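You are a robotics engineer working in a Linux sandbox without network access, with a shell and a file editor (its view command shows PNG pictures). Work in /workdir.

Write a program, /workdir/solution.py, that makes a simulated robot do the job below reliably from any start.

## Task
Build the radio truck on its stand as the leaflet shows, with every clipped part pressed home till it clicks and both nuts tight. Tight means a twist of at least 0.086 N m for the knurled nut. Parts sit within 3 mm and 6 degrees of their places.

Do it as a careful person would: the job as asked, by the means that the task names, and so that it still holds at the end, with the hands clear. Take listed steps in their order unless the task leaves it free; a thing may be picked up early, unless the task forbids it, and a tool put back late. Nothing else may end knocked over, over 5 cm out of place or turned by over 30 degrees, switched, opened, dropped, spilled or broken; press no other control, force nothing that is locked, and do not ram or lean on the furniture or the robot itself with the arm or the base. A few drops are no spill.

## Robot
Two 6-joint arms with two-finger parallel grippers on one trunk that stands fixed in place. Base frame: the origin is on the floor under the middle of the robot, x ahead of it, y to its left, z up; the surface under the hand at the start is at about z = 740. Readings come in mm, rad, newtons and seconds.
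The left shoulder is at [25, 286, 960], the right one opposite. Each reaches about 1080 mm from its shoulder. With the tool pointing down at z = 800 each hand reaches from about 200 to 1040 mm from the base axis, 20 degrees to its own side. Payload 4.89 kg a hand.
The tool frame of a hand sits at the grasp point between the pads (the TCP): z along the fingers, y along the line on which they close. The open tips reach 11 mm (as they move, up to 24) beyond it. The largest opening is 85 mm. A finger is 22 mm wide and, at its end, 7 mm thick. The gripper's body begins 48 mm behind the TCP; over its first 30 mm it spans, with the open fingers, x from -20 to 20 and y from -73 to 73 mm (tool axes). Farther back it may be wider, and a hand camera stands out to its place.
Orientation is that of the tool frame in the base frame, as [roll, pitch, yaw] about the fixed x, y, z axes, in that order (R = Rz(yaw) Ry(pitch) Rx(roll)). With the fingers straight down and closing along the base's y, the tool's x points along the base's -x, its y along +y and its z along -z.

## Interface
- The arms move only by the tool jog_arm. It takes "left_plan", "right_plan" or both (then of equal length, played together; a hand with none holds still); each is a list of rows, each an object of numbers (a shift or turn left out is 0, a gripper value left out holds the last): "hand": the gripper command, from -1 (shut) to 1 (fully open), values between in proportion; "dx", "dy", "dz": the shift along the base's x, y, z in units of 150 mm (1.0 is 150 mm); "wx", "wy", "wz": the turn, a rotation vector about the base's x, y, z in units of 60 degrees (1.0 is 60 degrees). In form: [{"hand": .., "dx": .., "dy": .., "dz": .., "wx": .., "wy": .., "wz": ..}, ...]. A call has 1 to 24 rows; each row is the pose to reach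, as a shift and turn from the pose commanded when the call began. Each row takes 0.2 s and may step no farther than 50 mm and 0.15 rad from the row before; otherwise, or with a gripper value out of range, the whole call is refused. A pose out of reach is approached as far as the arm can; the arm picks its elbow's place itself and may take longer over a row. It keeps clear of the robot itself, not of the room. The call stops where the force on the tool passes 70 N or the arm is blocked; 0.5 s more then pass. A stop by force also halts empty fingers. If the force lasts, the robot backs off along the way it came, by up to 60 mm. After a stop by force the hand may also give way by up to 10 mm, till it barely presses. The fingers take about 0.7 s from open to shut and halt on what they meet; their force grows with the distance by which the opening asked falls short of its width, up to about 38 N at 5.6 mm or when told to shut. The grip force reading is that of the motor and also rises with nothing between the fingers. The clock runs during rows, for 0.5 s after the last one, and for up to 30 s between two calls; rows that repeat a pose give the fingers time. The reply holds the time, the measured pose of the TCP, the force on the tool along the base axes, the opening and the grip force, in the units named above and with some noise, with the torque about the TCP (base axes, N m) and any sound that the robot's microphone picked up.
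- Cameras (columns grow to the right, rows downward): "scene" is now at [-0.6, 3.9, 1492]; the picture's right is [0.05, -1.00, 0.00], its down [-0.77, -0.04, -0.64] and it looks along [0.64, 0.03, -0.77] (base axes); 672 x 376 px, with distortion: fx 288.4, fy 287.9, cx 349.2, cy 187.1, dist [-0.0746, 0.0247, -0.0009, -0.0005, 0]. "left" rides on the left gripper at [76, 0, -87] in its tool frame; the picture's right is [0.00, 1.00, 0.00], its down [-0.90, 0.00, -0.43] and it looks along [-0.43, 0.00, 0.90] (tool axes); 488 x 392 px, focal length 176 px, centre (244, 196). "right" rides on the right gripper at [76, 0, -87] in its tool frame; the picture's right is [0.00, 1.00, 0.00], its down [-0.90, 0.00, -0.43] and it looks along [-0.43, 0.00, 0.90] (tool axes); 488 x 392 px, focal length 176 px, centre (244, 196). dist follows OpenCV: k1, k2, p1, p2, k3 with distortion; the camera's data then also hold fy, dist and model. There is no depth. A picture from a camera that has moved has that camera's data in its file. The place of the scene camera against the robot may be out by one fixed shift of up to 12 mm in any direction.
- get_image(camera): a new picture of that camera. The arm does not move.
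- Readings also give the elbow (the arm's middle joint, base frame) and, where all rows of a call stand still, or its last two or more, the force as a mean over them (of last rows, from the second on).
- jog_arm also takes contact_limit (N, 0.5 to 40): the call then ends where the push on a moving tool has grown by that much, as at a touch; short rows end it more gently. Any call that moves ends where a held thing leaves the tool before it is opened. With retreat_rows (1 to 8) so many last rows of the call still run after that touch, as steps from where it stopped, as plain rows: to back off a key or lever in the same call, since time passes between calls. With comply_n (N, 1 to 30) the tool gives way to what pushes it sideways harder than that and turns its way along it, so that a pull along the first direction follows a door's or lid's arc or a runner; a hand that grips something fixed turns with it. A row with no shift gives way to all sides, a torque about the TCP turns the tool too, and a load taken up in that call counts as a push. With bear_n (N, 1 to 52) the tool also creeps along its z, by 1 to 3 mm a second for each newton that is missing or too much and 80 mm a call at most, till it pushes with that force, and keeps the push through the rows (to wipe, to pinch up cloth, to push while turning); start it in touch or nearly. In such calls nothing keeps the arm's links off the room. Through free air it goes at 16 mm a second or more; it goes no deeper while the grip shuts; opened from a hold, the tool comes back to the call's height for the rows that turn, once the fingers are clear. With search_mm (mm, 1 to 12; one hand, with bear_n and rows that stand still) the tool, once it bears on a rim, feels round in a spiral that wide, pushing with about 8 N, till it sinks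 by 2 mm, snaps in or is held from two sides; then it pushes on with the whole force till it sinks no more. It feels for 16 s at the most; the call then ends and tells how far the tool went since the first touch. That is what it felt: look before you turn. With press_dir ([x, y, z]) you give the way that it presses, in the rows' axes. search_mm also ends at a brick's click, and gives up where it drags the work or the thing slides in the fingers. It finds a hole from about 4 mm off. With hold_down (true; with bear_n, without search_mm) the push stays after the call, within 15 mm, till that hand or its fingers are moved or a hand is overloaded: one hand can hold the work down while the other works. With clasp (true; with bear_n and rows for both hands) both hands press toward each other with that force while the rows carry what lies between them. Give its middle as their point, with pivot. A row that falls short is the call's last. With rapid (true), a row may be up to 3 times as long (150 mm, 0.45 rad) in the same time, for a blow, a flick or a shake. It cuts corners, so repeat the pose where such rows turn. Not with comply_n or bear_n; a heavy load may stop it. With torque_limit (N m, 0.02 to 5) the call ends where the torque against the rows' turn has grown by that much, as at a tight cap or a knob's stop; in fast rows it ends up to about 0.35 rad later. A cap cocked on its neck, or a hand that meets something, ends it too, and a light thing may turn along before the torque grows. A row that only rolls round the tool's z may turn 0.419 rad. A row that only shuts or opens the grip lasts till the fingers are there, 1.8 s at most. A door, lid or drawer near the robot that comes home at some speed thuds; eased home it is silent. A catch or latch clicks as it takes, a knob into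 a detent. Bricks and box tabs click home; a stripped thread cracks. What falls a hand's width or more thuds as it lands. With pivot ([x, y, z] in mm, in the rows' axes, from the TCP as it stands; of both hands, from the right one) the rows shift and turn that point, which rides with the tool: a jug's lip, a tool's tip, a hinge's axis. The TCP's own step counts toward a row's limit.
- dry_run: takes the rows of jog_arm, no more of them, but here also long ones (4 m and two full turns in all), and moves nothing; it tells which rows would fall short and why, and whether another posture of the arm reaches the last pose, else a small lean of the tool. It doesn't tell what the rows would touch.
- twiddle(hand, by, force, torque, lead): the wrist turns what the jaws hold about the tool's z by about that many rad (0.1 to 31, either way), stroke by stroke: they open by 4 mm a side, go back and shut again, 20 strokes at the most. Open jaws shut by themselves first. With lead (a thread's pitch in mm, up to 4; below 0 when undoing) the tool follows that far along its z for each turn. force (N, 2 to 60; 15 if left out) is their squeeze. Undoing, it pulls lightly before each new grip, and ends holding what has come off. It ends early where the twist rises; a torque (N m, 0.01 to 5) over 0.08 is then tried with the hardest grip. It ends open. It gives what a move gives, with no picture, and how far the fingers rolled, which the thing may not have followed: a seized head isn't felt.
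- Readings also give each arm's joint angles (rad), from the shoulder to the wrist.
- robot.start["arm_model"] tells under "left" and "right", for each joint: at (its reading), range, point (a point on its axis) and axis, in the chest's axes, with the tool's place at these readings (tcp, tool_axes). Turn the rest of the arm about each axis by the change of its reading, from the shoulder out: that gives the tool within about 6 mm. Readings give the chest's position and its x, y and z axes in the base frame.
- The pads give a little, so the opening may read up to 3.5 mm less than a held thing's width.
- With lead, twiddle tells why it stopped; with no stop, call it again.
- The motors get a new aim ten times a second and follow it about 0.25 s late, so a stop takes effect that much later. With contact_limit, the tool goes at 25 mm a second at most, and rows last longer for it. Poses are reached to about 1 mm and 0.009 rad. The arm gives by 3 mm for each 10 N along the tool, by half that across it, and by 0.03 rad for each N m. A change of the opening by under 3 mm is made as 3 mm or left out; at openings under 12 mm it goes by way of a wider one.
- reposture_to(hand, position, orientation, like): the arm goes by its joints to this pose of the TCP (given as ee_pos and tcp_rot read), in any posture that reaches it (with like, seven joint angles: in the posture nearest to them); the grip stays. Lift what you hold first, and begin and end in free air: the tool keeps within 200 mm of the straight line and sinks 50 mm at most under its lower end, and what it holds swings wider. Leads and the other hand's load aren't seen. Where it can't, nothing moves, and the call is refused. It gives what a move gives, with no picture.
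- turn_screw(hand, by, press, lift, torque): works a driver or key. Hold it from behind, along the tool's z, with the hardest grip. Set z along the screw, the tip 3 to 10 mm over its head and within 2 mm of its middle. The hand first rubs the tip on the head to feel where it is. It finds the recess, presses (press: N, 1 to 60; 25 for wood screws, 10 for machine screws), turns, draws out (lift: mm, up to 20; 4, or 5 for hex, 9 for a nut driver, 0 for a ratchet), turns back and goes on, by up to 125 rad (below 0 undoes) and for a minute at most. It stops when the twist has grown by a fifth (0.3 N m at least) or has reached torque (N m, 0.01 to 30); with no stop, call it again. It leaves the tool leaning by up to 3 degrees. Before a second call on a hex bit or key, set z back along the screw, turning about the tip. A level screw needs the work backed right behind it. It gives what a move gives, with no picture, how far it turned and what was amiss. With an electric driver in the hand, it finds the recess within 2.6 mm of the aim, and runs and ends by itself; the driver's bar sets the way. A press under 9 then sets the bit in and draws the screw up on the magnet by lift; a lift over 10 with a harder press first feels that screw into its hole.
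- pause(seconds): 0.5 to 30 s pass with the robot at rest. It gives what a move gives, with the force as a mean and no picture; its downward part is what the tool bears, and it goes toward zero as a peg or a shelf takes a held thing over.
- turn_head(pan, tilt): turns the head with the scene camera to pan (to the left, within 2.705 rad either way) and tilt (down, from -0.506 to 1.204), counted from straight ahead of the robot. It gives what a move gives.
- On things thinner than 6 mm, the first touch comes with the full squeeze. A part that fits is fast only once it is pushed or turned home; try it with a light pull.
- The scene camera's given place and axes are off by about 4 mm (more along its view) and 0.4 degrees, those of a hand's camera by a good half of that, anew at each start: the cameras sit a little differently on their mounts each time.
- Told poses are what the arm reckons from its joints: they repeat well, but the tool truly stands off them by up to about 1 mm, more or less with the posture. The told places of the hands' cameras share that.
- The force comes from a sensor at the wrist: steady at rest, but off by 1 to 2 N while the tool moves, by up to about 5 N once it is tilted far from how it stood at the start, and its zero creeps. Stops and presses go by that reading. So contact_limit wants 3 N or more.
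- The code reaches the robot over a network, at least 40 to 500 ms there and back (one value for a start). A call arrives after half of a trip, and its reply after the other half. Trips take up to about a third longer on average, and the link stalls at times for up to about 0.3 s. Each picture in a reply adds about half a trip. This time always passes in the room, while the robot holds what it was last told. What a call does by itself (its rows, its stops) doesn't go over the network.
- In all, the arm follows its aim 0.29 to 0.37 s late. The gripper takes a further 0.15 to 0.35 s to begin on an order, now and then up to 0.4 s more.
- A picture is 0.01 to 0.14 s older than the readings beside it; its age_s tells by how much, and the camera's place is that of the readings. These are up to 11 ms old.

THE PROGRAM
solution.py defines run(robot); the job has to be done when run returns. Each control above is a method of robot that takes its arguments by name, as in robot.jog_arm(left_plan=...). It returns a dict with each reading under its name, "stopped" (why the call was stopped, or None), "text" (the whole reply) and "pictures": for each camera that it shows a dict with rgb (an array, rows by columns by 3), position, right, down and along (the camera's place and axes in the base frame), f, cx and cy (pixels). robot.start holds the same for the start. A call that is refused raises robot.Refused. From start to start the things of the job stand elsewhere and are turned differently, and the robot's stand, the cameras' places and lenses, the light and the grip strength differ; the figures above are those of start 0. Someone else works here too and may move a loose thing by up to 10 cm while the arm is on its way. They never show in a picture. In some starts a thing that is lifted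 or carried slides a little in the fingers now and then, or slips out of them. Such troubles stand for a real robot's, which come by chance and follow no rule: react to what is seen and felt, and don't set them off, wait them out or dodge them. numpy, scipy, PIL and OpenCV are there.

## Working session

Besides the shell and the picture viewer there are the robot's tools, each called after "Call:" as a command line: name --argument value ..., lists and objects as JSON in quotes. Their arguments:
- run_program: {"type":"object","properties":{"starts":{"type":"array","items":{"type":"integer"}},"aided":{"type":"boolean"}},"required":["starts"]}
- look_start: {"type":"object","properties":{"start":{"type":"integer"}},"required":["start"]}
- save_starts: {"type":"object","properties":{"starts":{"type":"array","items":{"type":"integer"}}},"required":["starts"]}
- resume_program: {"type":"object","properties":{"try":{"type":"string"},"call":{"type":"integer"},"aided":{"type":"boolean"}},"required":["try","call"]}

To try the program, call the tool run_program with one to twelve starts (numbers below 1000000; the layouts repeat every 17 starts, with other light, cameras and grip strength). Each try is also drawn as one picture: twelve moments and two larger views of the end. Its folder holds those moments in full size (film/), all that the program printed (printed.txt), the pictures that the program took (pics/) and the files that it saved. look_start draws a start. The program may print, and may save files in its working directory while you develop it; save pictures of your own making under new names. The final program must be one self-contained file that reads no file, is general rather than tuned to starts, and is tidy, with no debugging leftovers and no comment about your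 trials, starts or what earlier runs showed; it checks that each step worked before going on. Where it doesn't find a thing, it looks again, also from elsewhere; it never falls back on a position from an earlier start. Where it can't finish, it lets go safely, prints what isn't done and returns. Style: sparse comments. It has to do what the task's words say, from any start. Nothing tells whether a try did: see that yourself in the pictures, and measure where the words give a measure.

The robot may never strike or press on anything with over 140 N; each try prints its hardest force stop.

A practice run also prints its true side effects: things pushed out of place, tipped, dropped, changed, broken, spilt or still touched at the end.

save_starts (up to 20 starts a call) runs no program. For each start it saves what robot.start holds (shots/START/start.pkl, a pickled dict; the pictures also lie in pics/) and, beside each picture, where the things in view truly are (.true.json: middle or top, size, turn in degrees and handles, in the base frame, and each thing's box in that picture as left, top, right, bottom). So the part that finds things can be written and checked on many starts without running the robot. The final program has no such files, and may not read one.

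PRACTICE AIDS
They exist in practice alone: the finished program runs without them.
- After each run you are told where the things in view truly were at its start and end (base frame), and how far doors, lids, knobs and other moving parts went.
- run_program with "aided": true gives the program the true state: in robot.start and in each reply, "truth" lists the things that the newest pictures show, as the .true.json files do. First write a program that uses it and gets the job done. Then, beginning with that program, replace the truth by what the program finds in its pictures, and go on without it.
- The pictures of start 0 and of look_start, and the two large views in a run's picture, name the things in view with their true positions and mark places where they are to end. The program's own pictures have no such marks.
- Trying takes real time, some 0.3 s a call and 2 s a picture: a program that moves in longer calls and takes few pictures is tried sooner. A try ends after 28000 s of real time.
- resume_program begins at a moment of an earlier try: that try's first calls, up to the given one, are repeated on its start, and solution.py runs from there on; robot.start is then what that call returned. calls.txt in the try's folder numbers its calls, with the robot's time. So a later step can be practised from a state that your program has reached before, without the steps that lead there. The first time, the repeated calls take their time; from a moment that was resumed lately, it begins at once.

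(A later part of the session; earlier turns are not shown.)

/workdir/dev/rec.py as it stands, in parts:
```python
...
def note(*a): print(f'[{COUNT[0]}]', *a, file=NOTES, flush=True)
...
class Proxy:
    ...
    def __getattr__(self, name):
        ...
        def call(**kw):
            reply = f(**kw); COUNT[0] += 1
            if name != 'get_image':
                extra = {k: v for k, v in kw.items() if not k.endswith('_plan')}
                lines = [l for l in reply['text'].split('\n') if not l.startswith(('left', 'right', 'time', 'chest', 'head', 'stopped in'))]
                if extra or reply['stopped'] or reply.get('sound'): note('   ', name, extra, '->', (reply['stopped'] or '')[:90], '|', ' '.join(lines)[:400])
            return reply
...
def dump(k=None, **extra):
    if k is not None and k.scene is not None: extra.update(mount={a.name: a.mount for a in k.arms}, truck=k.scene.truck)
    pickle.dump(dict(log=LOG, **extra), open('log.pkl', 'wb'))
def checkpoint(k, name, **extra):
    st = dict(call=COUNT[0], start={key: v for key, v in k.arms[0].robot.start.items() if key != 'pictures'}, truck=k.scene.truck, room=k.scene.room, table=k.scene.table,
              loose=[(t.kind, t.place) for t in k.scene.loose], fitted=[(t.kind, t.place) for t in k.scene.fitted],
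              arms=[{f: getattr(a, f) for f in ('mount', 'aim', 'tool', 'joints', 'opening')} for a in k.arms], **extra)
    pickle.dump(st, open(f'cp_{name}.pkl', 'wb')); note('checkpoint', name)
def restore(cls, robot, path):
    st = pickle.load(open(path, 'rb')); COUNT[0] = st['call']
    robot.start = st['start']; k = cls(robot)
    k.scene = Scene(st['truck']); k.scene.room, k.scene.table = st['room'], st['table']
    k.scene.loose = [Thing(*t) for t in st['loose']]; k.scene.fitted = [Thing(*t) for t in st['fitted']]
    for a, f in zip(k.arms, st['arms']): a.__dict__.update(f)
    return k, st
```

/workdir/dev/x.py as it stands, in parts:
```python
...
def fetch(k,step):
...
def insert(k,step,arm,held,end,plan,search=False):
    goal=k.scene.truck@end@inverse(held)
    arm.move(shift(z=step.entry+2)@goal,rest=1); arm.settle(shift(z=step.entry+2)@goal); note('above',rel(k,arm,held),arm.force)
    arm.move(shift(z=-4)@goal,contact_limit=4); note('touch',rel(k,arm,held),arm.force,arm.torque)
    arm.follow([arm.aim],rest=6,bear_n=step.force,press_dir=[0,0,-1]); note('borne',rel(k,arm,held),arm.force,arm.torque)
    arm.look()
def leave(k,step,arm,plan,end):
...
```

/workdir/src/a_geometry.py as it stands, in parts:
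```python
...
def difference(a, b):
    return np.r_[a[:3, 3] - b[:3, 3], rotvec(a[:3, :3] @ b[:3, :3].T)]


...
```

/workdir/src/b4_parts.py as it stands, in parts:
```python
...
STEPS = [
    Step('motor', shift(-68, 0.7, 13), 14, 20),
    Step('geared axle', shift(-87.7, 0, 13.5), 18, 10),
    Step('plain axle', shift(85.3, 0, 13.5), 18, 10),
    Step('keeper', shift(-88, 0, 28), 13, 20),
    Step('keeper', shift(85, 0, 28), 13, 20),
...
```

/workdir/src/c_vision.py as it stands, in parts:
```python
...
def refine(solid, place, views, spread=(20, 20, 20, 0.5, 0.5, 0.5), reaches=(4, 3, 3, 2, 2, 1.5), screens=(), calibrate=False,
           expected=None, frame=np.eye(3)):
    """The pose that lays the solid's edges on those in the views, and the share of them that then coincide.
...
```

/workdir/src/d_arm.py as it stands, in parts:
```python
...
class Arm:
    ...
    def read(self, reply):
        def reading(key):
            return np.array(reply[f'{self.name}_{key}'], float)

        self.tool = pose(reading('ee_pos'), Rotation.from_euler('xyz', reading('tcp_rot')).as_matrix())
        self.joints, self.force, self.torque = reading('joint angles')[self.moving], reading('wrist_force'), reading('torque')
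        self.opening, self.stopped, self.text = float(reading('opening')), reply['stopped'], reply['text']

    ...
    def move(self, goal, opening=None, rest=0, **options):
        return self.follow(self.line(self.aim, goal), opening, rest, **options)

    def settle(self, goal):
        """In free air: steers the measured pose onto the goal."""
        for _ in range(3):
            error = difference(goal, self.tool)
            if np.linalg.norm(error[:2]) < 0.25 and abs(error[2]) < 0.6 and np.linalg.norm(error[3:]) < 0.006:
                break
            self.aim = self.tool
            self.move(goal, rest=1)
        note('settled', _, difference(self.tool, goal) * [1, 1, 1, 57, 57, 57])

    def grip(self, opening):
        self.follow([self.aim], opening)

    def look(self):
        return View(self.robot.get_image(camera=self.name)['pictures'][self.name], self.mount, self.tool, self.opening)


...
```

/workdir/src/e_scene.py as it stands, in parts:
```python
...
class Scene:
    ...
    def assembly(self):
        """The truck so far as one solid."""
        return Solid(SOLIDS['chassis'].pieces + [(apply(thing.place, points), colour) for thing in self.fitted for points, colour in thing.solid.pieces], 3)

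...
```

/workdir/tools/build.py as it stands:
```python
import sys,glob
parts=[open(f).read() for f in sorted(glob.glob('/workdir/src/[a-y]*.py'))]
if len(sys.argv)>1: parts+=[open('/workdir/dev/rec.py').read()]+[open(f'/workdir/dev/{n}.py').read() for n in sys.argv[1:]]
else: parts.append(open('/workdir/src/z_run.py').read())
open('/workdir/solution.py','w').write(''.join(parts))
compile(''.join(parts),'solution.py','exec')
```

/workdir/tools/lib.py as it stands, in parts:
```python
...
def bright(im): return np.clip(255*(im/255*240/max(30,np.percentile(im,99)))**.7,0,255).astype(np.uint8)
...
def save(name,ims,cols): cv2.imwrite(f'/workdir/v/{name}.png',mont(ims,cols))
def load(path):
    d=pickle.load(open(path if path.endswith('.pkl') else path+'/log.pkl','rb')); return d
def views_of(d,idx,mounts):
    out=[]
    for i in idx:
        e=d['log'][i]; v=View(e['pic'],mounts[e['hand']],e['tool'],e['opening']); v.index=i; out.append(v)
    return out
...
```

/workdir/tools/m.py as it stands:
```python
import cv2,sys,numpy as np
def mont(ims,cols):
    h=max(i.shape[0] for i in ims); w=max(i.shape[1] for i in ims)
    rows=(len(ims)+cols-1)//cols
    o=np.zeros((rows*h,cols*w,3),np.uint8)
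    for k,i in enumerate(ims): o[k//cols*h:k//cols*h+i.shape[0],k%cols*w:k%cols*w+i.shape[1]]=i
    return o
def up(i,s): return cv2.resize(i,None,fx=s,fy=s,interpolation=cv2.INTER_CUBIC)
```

```bash
cd /workdir; cat $(ls -d runs/* | tail -1)/notes.txt; tail -14 $(ls -d runs/* | tail -1)/calls.txt; python - <<'E'
exec(open('/workdir/tools/lib.py').read())
d=load(sorted(glob.glob('runs/*'))[-1])
vs=views_of(d,range(len(d['log'])),d['mount'])
save('a',[up(bright(v.rgb[60:330,94:394,::-1]),2) for v in vs],3)
E
```

```text
[428]     twiddle {'hand': 'right', 'by': 12, 'force': 15, 'lead': 0.7, 'torque': 0.11} -> the twist at the wrist rose to the torque asked for | fingers rolled: 0.14 strokes: 2 stopped: the twist at the wrist rose to the torque asked for
[428] twiddled [-47.2   0.2  27.7] [ -0.2  -0.8 -20.6] [-0.1  0.5  0.3] 24.5 {'stopped': 'the twist at the wrist rose to the torque asked for', 'time': 1108.2, 'fingers rolled': 0.14, 'strokes': 2, 'truth': [{'name': 'geared axle', 'centre': [582.0, 127.0, 794.0], 'size': [59.0, 128.0, 59.0], 'yaw': -90.0, 'tilt': 11, 'foot_top_z': [759.0, 829.0]}, {'name': 'plain axle', 'centre': [583.0, -46.0, 794.0], 'size': [59.0, 116.0, 59.0], 'yaw': -90.0, 'tilt': 11, 'foot_top_z': [759.0, 829.0]}, {'name': 'battery pack', 'centre': [583.0, 47.0, 790.0], 'size': [62.0, 32.0, 18.0], 'yaw': 90.0, 'tilt': 0, 'foot_top_z': [781.0, 799.0]}, {'name': 'battery strap', 'centre': [583.0, 48.0, 806.0], 'size': [92.0, 14.0, 13.0], 'yaw': 90.0, 'tilt': 0, 'foot_top_z': [799.0, 812.0]}, {'name': 'truck body', 'centre': [784.0, -307.0, 780.0], 'size': [236.0, 76.0, 61.0], 'yaw': -119.0, 'tilt': 8, 'foot_top_z': [740.0, 820.0]}, {'name': 'truck motor', 'centre': [583.0, 108.0, 794.0], 'size': [24.0, 42.0, 24.0], 'yaw': -90.0, 'tilt': 0, 'foot_top_z':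 [782.0, 805.0]}, {'name': 'axle keeper', 'centre': [582.0, 128.0, 809.0], 'size': [23.0, 69.0, 23.0], 'yaw': -89.0, 'tilt': 0, 'foot_top_z': [797.0, 820.0]}, {'name': 'axle keeper', 'centre': [583.0, -45.0, 809.0], 'size': [23.0, 69.0, 23.0], 'yaw': 90.0, 'tilt': 0, 'foot_top_z': [797.0, 820.0]}, {'name': 'steering servo', 'centre': [567.0, -15.0, 796.0], 'size': [23.0, 12.0, 30.0], 'yaw': -90.0, 'tilt': 0, 'foot_top_z': [781.0, 811.0]}, {'name': 'receiver', 'centre': [598.0, -15.0, 789.0], 'size': [26.0, 16.0, 16.0], 'yaw': 91.0, 'tilt': 0, 'foot_top_z': [781.0, 797.0]}, {'name': 'knurled nut', 'centre': [583.0, 87.0, 809.0], 'size': [16.0, 16.0, 13.0], 'yaw': 84.0, 'tilt': 0, 'foot_top_z': [802.0, 815.0]}, {'name': 'bumper', 'centre': [559.0, -204.0, 762.0], 'size': [17.0, 58.0, 16.0], 'yaw': 159.0, 'tilt': 0, 'foot_top_z': [754.0, 770.0]}, {'name': 'bumper', 'centre': [448.0, -282.0, 759.0], 'size': [17.0, 58.0, 16.0], 'yaw': -70.0, 'tilt': 26, 'foot_top_z': [739.0, 780.0]}, {'name': 'post stopper', 'centre': [495.0, -32.0, 761.0], 'size': [14.0, 14.0, 14.0], 'yaw': 117.0, 'tilt': 0, 'foot_top_z': [754.0, 767.0]}, {'name': 'spoiler', 'centre': [567.0, -285.0, 771.0], 'size': [34.0, 92.0, 34.0], 'yaw': 113.0, 'tilt': 0, 'foot_top_z': [754.0, 788.0]}, {'name': 'lamp bar', 'centre': [579.0, -430.0, 746.0], 'size': [12.0, 50.0, 12.0], 'yaw': 144.0, 'tilt': 90, 'foot_top_z': [740.0, 752.0]}]}
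[430]     twiddle {'hand': 'right', 'by': 12, 'force': 15, 'lead': 0.7, 'torque': 0.11} -> the twist at the wrist rose to the torque asked for | fingers rolled: 0.0 strokes: 2 stopped: the twist at the wrist rose to the torque asked for
[430] twiddled [-47.3   0.3  27.8] [ -0.2  -0.8 -24.9] [0.  0.4 0.7] 24.5 {'stopped': 'the twist at the wrist rose to the torque asked for', 'time': 1121.8, 'fingers rolled': 0.0, 'strokes': 2, 'truth': [{'name': 'geared axle', 'centre': [581.0, 127.0, 794.0], 'size': [59.0, 128.0, 59.0], 'yaw': -89.0, 'tilt': 11, 'foot_top_z': [759.0, 829.0]}, {'name': 'plain axle', 'centre': [584.0, -46.0, 794.0], 'size': [59.0, 116.0, 59.0], 'yaw': -89.0, 'tilt': 11, 'foot_top_z': [759.0, 829.0]}, {'name': 'battery pack', 'centre': [583.0, 48.0, 790.0], 'size': [62.0, 32.0, 18.0], 'yaw': 91.0, 'tilt': 0, 'foot_top_z': [781.0, 799.0]}, {'name': 'battery strap', 'centre': [583.0, 48.0, 806.0], 'size': [92.0, 14.0, 13.0], 'yaw': 91.0, 'tilt': 0, 'foot_top_z': [799.0, 812.0]}, {'name': 'truck body', 'centre': [784.0, -307.0, 780.0], 'size': [236.0, 76.0, 61.0], 'yaw': -119.0, 'tilt': 8, 'foot_top_z': [740.0, 820.0]}, {'name': 'truck motor', 'centre': [583.0, 108.0, 794.0], 'size': [24.0, 42.0, 24.0], 'yaw': -90.0, 'tilt': 0, 'foot_top_z': [782.0, 805.0]}, {'name': 'axle keeper', 'centre': [582.0, 128.0, 809.0], 'size': [23.0, 69.0, 23.0], 'yaw': -89.0, 'tilt': 0, 'foot_top_z': [797.0, 820.0]}, {'name': 'axle keeper', 'centre': [584.0, -45.0, 809.0], 'size': [23.0, 69.0, 23.0], 'yaw': 90.0, 'tilt': 0, 'foot_top_z': [797.0, 820.0]}, {'name': 'steering servo', 'centre': [567.0, -15.0, 796.0], 'size': [23.0, 12.0, 30.0], 'yaw': -90.0, 'tilt': 0, 'foot_top_z': [781.0, 811.0]}, {'name': 'receiver', 'centre': [598.0, -15.0, 789.0], 'size': [26.0, 16.0, 16.0], 'yaw':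 91.0, 'tilt': 0, 'foot_top_z': [781.0, 797.0]}, {'name': 'knurled nut', 'centre': [583.0, 87.0, 809.0], 'size': [16.0, 16.0, 13.0], 'yaw': 80.0, 'tilt': 0, 'foot_top_z': [802.0, 815.0]}, {'name': 'knurled nut', 'centre': [639.0, -17.0, 760.0], 'size': [16.0, 16.0, 13.0], 'yaw': 81.0, 'tilt': 0, 'foot_top_z': [754.0, 767.0]}, {'name': 'bumper', 'centre': [559.0, -204.0, 762.0], 'size': [17.0, 58.0, 16.0], 'yaw': 159.0, 'tilt': 0, 'foot_top_z': [754.0, 770.0]}, {'name': 'bumper', 'centre': [448.0, -282.0, 759.0], 'size': [17.0, 58.0, 16.0], 'yaw': -70.0, 'tilt': 26, 'foot_top_z': [739.0, 780.0]}, {'name': 'post stopper', 'centre': [495.0, -32.0, 761.0], 'size': [14.0, 14.0, 14.0], 'yaw': 117.0, 'tilt': 0, 'foot_top_z': [754.0, 767.0]}, {'name': 'spoiler', 'centre': [567.0, -285.0, 771.0], 'size': [34.0, 92.0, 34.0], 'yaw': 113.0, 'tilt': 0, 'foot_top_z': [754.0, 788.0]}]}
[432]     twiddle {'hand': 'right', 'by': 12, 'force': 15, 'lead': 0.7, 'torque': 0.11} -> the twist at the wrist rose to the torque asked for | fingers rolled: 0.0 strokes: 2 stopped: the twist at the wrist rose to the torque asked for
[432] twiddled [-47.3   0.3  27.9] [ -0.2  -0.8 -28.4] [0.2 0.6 0.8] 24.8 {'stopped': 'the twist at the wrist rose to the torque asked for', 'time': 1135.0, 'fingers rolled': 0.0, 'strokes': 2, 'truth': [{'name': 'geared axle', 'centre': [581.0, 127.0, 794.0], 'size': [59.0, 128.0, 59.0], 'yaw': -89.0, 'tilt': 11, 'foot_top_z': [759.0, 829.0]}, {'name': 'plain axle', 'centre': [584.0, -46.0, 794.0], 'size': [59.0, 116.0, 59.0], 'yaw': -89.0, 'tilt': 11, 'foot_top_z': [759.0, 829.0]}, {'name': 'battery pack', 'centre': [583.0, 48.0, 790.0], 'size': [62.0, 32.0, 18.0], 'yaw': 91.0, 'tilt': 0, 'foot_top_z': [781.0, 799.0]}, {'name': 'battery strap', 'centre': [583.0, 48.0, 806.0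], 'size': [92.0, 14.0, 13.0], 'yaw': 91.0, 'tilt': 0, 'foot_top_z': [799.0, 812.0]}, {'name': 'truck body', 'centre': [784.0, -307.0, 780.0], 'size': [236.0, 76.0, 61.0], 'yaw': -119.0, 'tilt': 8, 'foot_top_z': [740.0, 820.0]}, {'name': 'truck motor', 'centre': [583.0, 108.0, 794.0], 'size': [24.0, 42.0, 24.0], 'yaw': -90.0, 'tilt': 0, 'foot_top_z': [782.0, 805.0]}, {'name': 'axle keeper', 'centre': [582.0, 128.0, 809.0], 'size': [23.0, 69.0, 23.0], 'yaw': -89.0, 'tilt': 0, 'foot_top_z': [797.0, 820.0]}, {'name': 'axle keeper', 'centre': [584.0, -45.0, 809.0], 'size': [23.0, 69.0, 23.0], 'yaw': 90.0, 'tilt': 0, 'foot_top_z': [797.0, 820.0]}, {'name': 'steering servo', 'centre': [567.0, -15.0, 796.0], 'size': [23.0, 12.0, 30.0], 'yaw': -90.0, 'tilt': 0, 'foot_top_z': [781.0, 811.0]}, {'name': 'receiver', 'centre': [598.0, -15.0, 789.0], 'size': [26.0, 16.0, 16.0], 'yaw': 91.0, 'tilt': 0, 'foot_top_z': [781.0, 797.0]}, {'name': 'knurled nut', 'centre': [583.0, 87.0, 809.0], 'size': [16.0, 16.0, 13.0], 'yaw': 76.0, 'tilt': 0, 'foot_top_z': [802.0, 815.0]}, {'name': 'knurled nut', 'centre': [639.0, -17.0, 760.0], 'size': [16.0, 16.0, 13.0], 'yaw': 81.0, 'tilt': 0, 'foot_top_z': [754.0, 767.0]}, {'name': 'bumper', 'centre': [559.0, -204.0, 762.0], 'size': [17.0, 58.0, 16.0], 'yaw': 159.0, 'tilt': 0, 'foot_top_z': [754.0, 770.0]}, {'name': 'bumper', 'centre': [448.0, -282.0, 759.0], 'size': [17.0, 58.0, 16.0], 'yaw': -70.0, 'tilt': 26, 'foot_top_z': [739.0, 780.0]}, {'name': 'post stopper', 'centre': [495.0, -32.0, 761.0], 'size': [14.0, 14.0, 14.0], 'yaw': 117.0, 'tilt': 0, 'foot_top_z': [754.0, 767.0]}, {'name': 'spoiler', 'centre': [567.0, -285.0, 771.0], 'size': [34.0, 92.0, 34.0], 'yaw': 113.0, 'tilt': 0, 'foot_top_z': [754.0, 788.0]}]}
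[440] checkpoint 10
427 1086.4 s twiddle
428 1108.2 s twiddle
429 1108.7 s get_image
430 1121.8 s twiddle
431 1122.2 s get_image
432 1135.0 s twiddle
433 1135.4 s get_image
434 1137.4 s jog_arm
435 1141.0 s jog_arm
436 1141.4 s get_image
437 1146.6 s jog_arm
438 1147.1 s get_image
439 1151.7 s jog_arm
440 1152.1 s get_image
```

View /workdir/v/a.png

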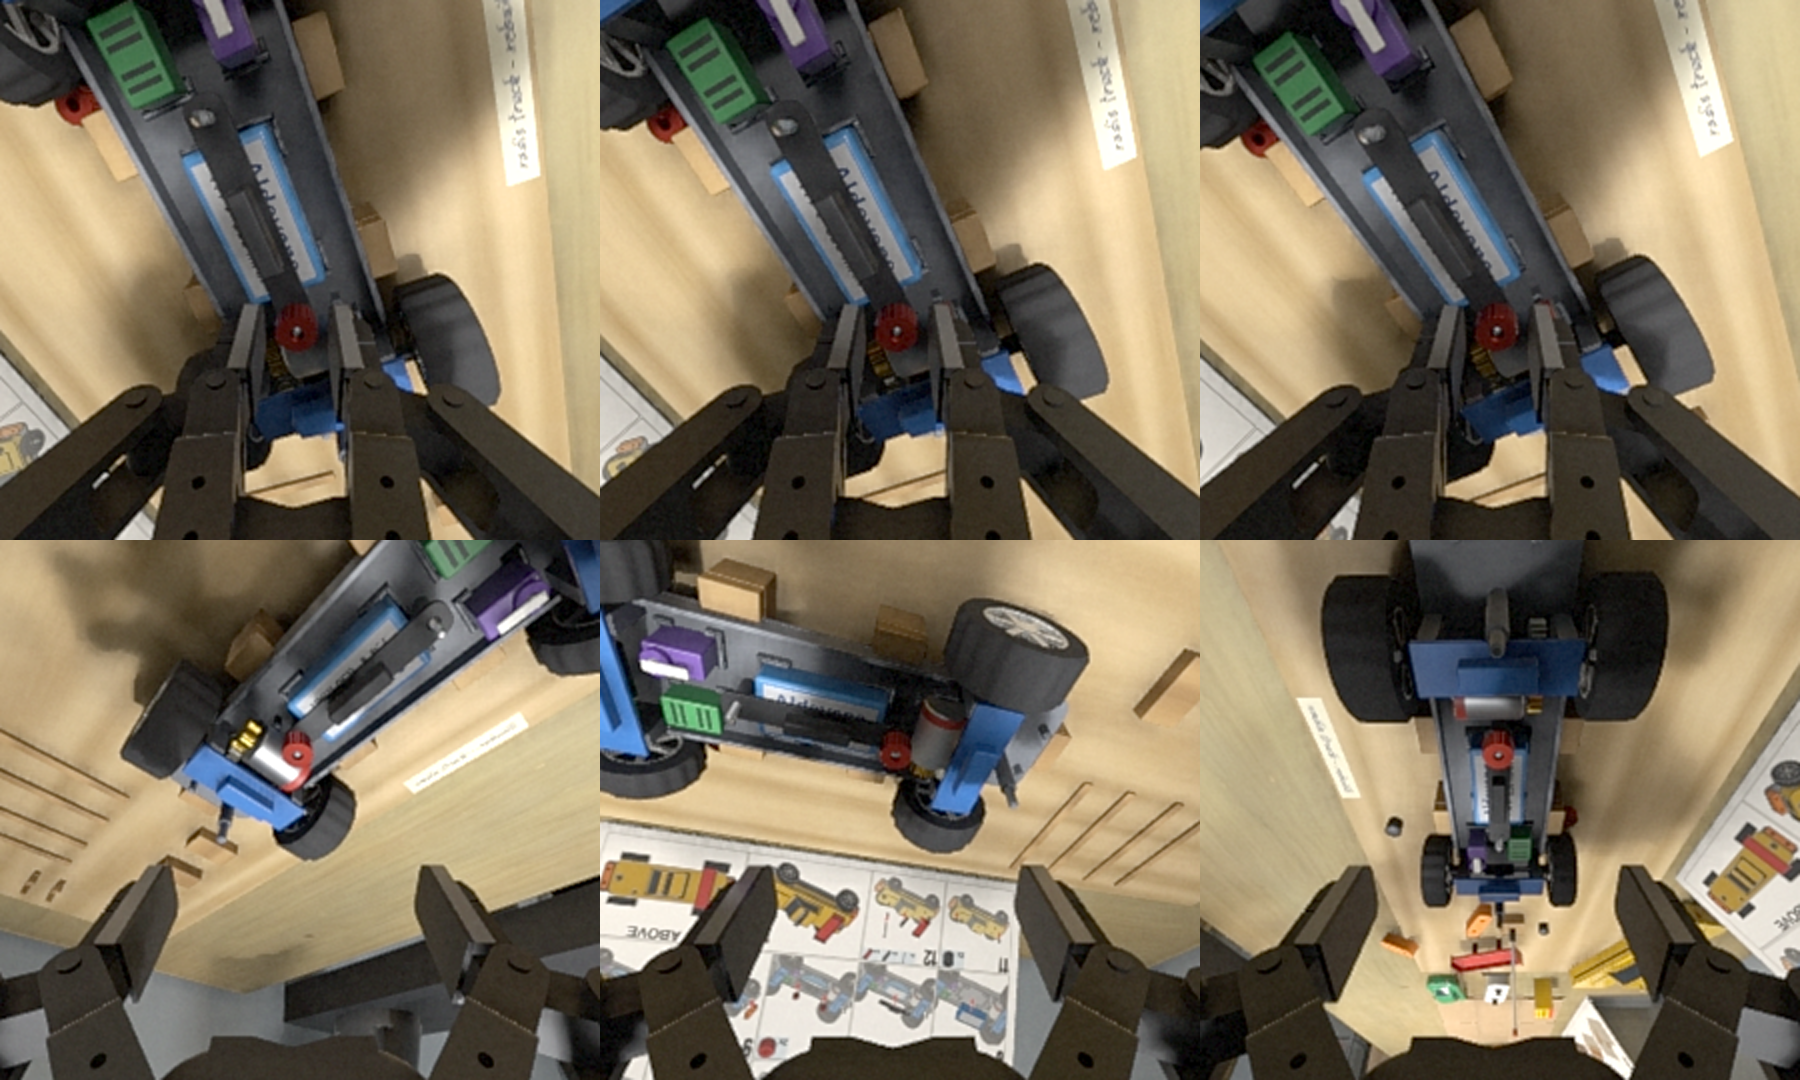

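```bash
cd /workdir; python - <<'E'
s=open('src/d_arm.py').read()
old=s[s.index("        for _ in range(3):\n            error = difference(goal, self.tool)"):s.index("    def grip(self")]
new='''        error = difference(goal, self.tool)
        if np.linalg.norm(error[:3]) > 1.2 or np.linalg.norm(error[3:]) > 0.015:
            self.aim = self.tool
            self.move(goal, rest=1)
        note('settled', difference(self.tool, goal) * [1, 1, 1, 57, 57, 57])

'''
s=s.replace(old,new)
open('src/d_arm.py','w').write(s)
s=open('dev/rec.py').read()
s=s.replace("(reply['stopped'] or '')[:90],","(reply['stopped'] or '').replace('the force on the tool changed by as much as was asked','touch').split('; the comm')[0][:160],")
open('dev/rec.py','w').write(s)
E
cat > dev/e2.py <<'E'
def run(robot):
    now=robot.start
    robot=Proxy(robot); k,st=restore(Builder,robot,'/workdir/runs/016_start0/cp_10.pkl')
    for a in k.arms: a.aim=a.tool
    k.scene.truck=refine(k.scene.assembly(),k.scene.truck,[k.arms[1].look()],(2,2,.3,.001,.001,.02),(5,4,3,2,2))[0]
    try:
        for i in (11,12,13,14,15,16,18):
            step=STEPS[i]
            arm,held,end,plan=fetch(k,step)
            insert(k,step,arm,held,end,plan)
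            leave(k,step,arm,plan,end)
            checkpoint(k,str(i+1))
    finally:
        dump(k)
E
python tools/build.py x e2
```

```text
(no output)
```

Call:
resume_program --try "016_start0" --call 440 --aided true

```text
start 0: the program crashed; ended at 1264 s after 49 calls; force stops 0; side effects: truck shell is still touched; picture: runs/017_start0/film.png
truly, at the start (base frame, mm): geared axle middle [643.0, 257.0, 784.0], turned -7.0 degrees; plain axle middle [546.0, 477.0, 778.0], turned -17.0 degrees; battery pack middle [450.0, 255.0, 762.0], turned 134.0 degrees; battery strap middle [750.0, 391.0, 760.0], turned -97.0 degrees; truck body middle [783.0, -307.0, 780.0], turned -119.0 degrees; truck motor middle [472.0, 368.0, 766.0], turned 88.0 degrees; axle keeper middle [499.0, 95.0, 766.0], turned 31.0 degrees; axle keeper middle [467.0, 470.0, 759.0], turned 171.0 degrees; steering servo middle [427.0, 333.0, 755.0], turned 109.0 degrees; receiver middle [429.0, 75.0, 748.0], turned 174.0 degrees; knurled nut middle [406.0, -38.0, 746.0], turned 69.0 degrees; knurled nut middle [639.0, -17.0, 760.0], turned 81.0 degrees; bumper middle [559.0, -204.0, 762.0], turned 159.0 degrees; bumper middle [449.0, -282.0, 760.0], turned -71.0 degrees; post stopper middle [640.0, -230.0, 761.0], turned 103.0 degrees; post stopper middle [495.0, -32.0, 761.0], turned 117.0 degrees
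truly, at the end (base frame, mm): geared axle middle [581.0, 128.0, 794.0], turned -89.0 degrees; plain axle middle [584.0, -45.0, 794.0], turned -89.0 degrees; battery pack middle [583.0, 48.0, 790.0], turned 91.0 degrees; battery strap middle [583.0, 48.0, 806.0], turned 91.0 degrees; truck body middle [783.0, -307.0, 805.0], turned -118.0 degrees; truck motor middle [583.0, 108.0, 794.0], turned -90.0 degrees; axle keeper middle [582.0, 128.0, 809.0], turned -89.0 degrees; axle keeper middle [584.0, -45.0, 809.0], turned 90.0 degrees; steering servo middle [567.0, -15.0, 796.0], turned -90.0 degrees; receiver middle [598.0, -15.0, 789.0], turned 91.0 degrees; knurled nut middle [583.0, 87.0, 809.0], turned 76.0 degrees; knurled nut middle [639.0, -17.0, 760.0], turned 81.0 degrees; bumper middle [582.0, 169.0, 789.0], turned 91.0 degrees; bumper middle [584.0, -89.0, 789.0], turned 91.0 degrees; post stopper middle [640.0, -230.0, 761.0], turned 103.0 degrees; post stopper middle [495.0, -32.0, 761.0], turned 117.0 degrees
Traceback (most recent call last):
  File "solution.py", line 1307, in run
    arm,held,end,plan=fetch(k,step)
                      ~~~~~^^^^^^^^
  File "solution.py", line 1282, in fetch
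    k.travel(arm,k.scene.truck@shift(z=step.entry+8)@end@inverse(held),None,(solid,held),rest=2)
    ~~~~~~~~^^^^^^^^^^^^^^^^^^^^^^^^^^^^^^^^^^^^^^^^^^^^^^^^^^^^^^^^^^^^^^^^^^^^^^^^^^^^^^^^^^^^
  File "solution.py", line 955, in travel
    self.go(arm, goal, opening, load, rest)
    ~~~~~~~^^^^^^^^^^^^^^^^^^^^^^^^^^^^^^^^
  File "solution.py", line 960, in go
    raise Trouble(f'the {arm.name} arm has no clear way')
<run_path>.Trouble: the right arm has no clear way
```

```bash
cd /workdir; cat $(ls -d runs/* | tail -1)/notes.txt | grep -v settled | cut -c1-220
```

```text
[441] ===== bumper right [-2.5  0.  16.5] [180.   0.   0.] 2.4 0.7
[444] hover 1 [-0.27  0.15 -0.03  0.04  0.12 -0.09] 0.67 (0.606036709721278, 0.0)
[446]     jog_arm {'contact_limit': 6} ->  | 
[446] at [ 1.01  0.14  0.23  0.13 -0.22 -0.19] [0.2 0.3 0.6]
[447] gripped 58.0 58 [-0.1  0.   0.5]
[450] sight 2 held [-0.59  0.01  0.78  0.06 -0.98  0.16] 0.77 truck [ 0.31 -0.39  0.03 -0.02  0.02  0.28] 0.49
[451] above [-129.4    0.4   19.7] [ 0.3 -0.2 -0.2] [0.3 0.  0.7]
[452]     jog_arm {'contact_limit': 4} -> stopped in row 1 (right hand): touch | 
[452] touch [-129.5    0.9    8. ] [ 0.3 -0.1 -0.2] [-0.2  0.   1.6] [ 0.04 -0.07  0.  ]
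[453]     jog_arm {'bear_n': 20, 'press_dir': [0, 0, -1]} ->  | heard: snap
[453] borne [-129.8    0.9    6.5] [ 0.4 -0.1 -0.3] [-3.6 -3.7 20.8] [-0.11  0.15 -0.05]
[455] released [582.7 170.2 805.3] [-179.8   -1.   -89.5] [0.2 0.3 1. ]
[456]   off aim [-0.4  -0.9  -9.9  -0.    0.11 -0.  ] [ 0.4  0.3 -0.3]
[462] result [4, 5, 6] [-129.3    0.8    8.2] [0.3 1.9 0. ] 0.82 truck [583.   39.5 780.9] [ -0.1   0.1 -89.6]
[462] checkpoint 12
[462] ===== bumper right [ 0.   0.  18.5] [180.   0. 180.] 3.9 1.3
[464] hover 7 [-0.7  -0.12 -0.12 -0.32  0.04  0.91] 0.83 (0.8570678796361092, 0.058241308793456036)
[466]     jog_arm {'contact_limit': 6} ->  | 
[466] at [ 0.11  0.67  0.07 -0.02 -0.26  0.19] [-0.9  1.9  0.6]
[467] gripped 58.0 58 [-0.6  1.5  0.6]
[471] sight 8 held [-0.12  0.03  0.    0.3   1.19 -0.26] 0.93 truck [ 0.37  0.03  0.04  0.01 -0.   -0.2 ] 0.62
[472] above [128.7   0.5  20. ] [  -0.     0.1 -179.7] [0.1 0.8 0.9]
[473]     jog_arm {'contact_limit': 4} -> stopped in row 1 (right hand): touch | 
[473] touch [128.5   0.4  16.8] [  -0.     0.1 -179.7] [0.3 0.5 1.1] [-0.01  0.03 -0.02]
[474]     jog_arm {'bear_n': 20, 'press_dir': [0, 0, -1]} ->  | heard: snap
[474] borne [128.4   0.2   7.9] [  -0.2    0.2 -179.7] [-5.3 -2.2 19.4] [-0.07  0.11 -0.01]
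[476] released [584.2 -90.  807.3] [179.7   1.1 -89.7] [-0.1  0.3  0.9]
[477]   off aim [-0.1  -0.2  -7.4   0.11  0.29  0.01] [ 0.2 -0.1  0.4]
[483] result [10, 11, 12] [129.1  -0.    8.1] [  -0.1    0.4 -179.2] 0.8 truck [583.2  39.5 780.9] [ -0.1   0.1 -89.6]
[483] checkpoint 13
[483] ===== body right [ 2.7  0.  25.5] [180.  20.   0.] 4.4 0.3
[485] hover 13 [ 0.36 -0.48  0.14 -0.31  0.13  0.17] 0.46 (0.8486340561004991, 0.1108173618940248)
[487]     jog_arm {'contact_limit': 6} ->  | 
[487] at [ 0.11  0.1  -0.89 -0.17  0.26 -0.33] [-0.1  0.9  0.2]
[488] gripped 57.2 56 [-0.3  0.6  0.3]
```

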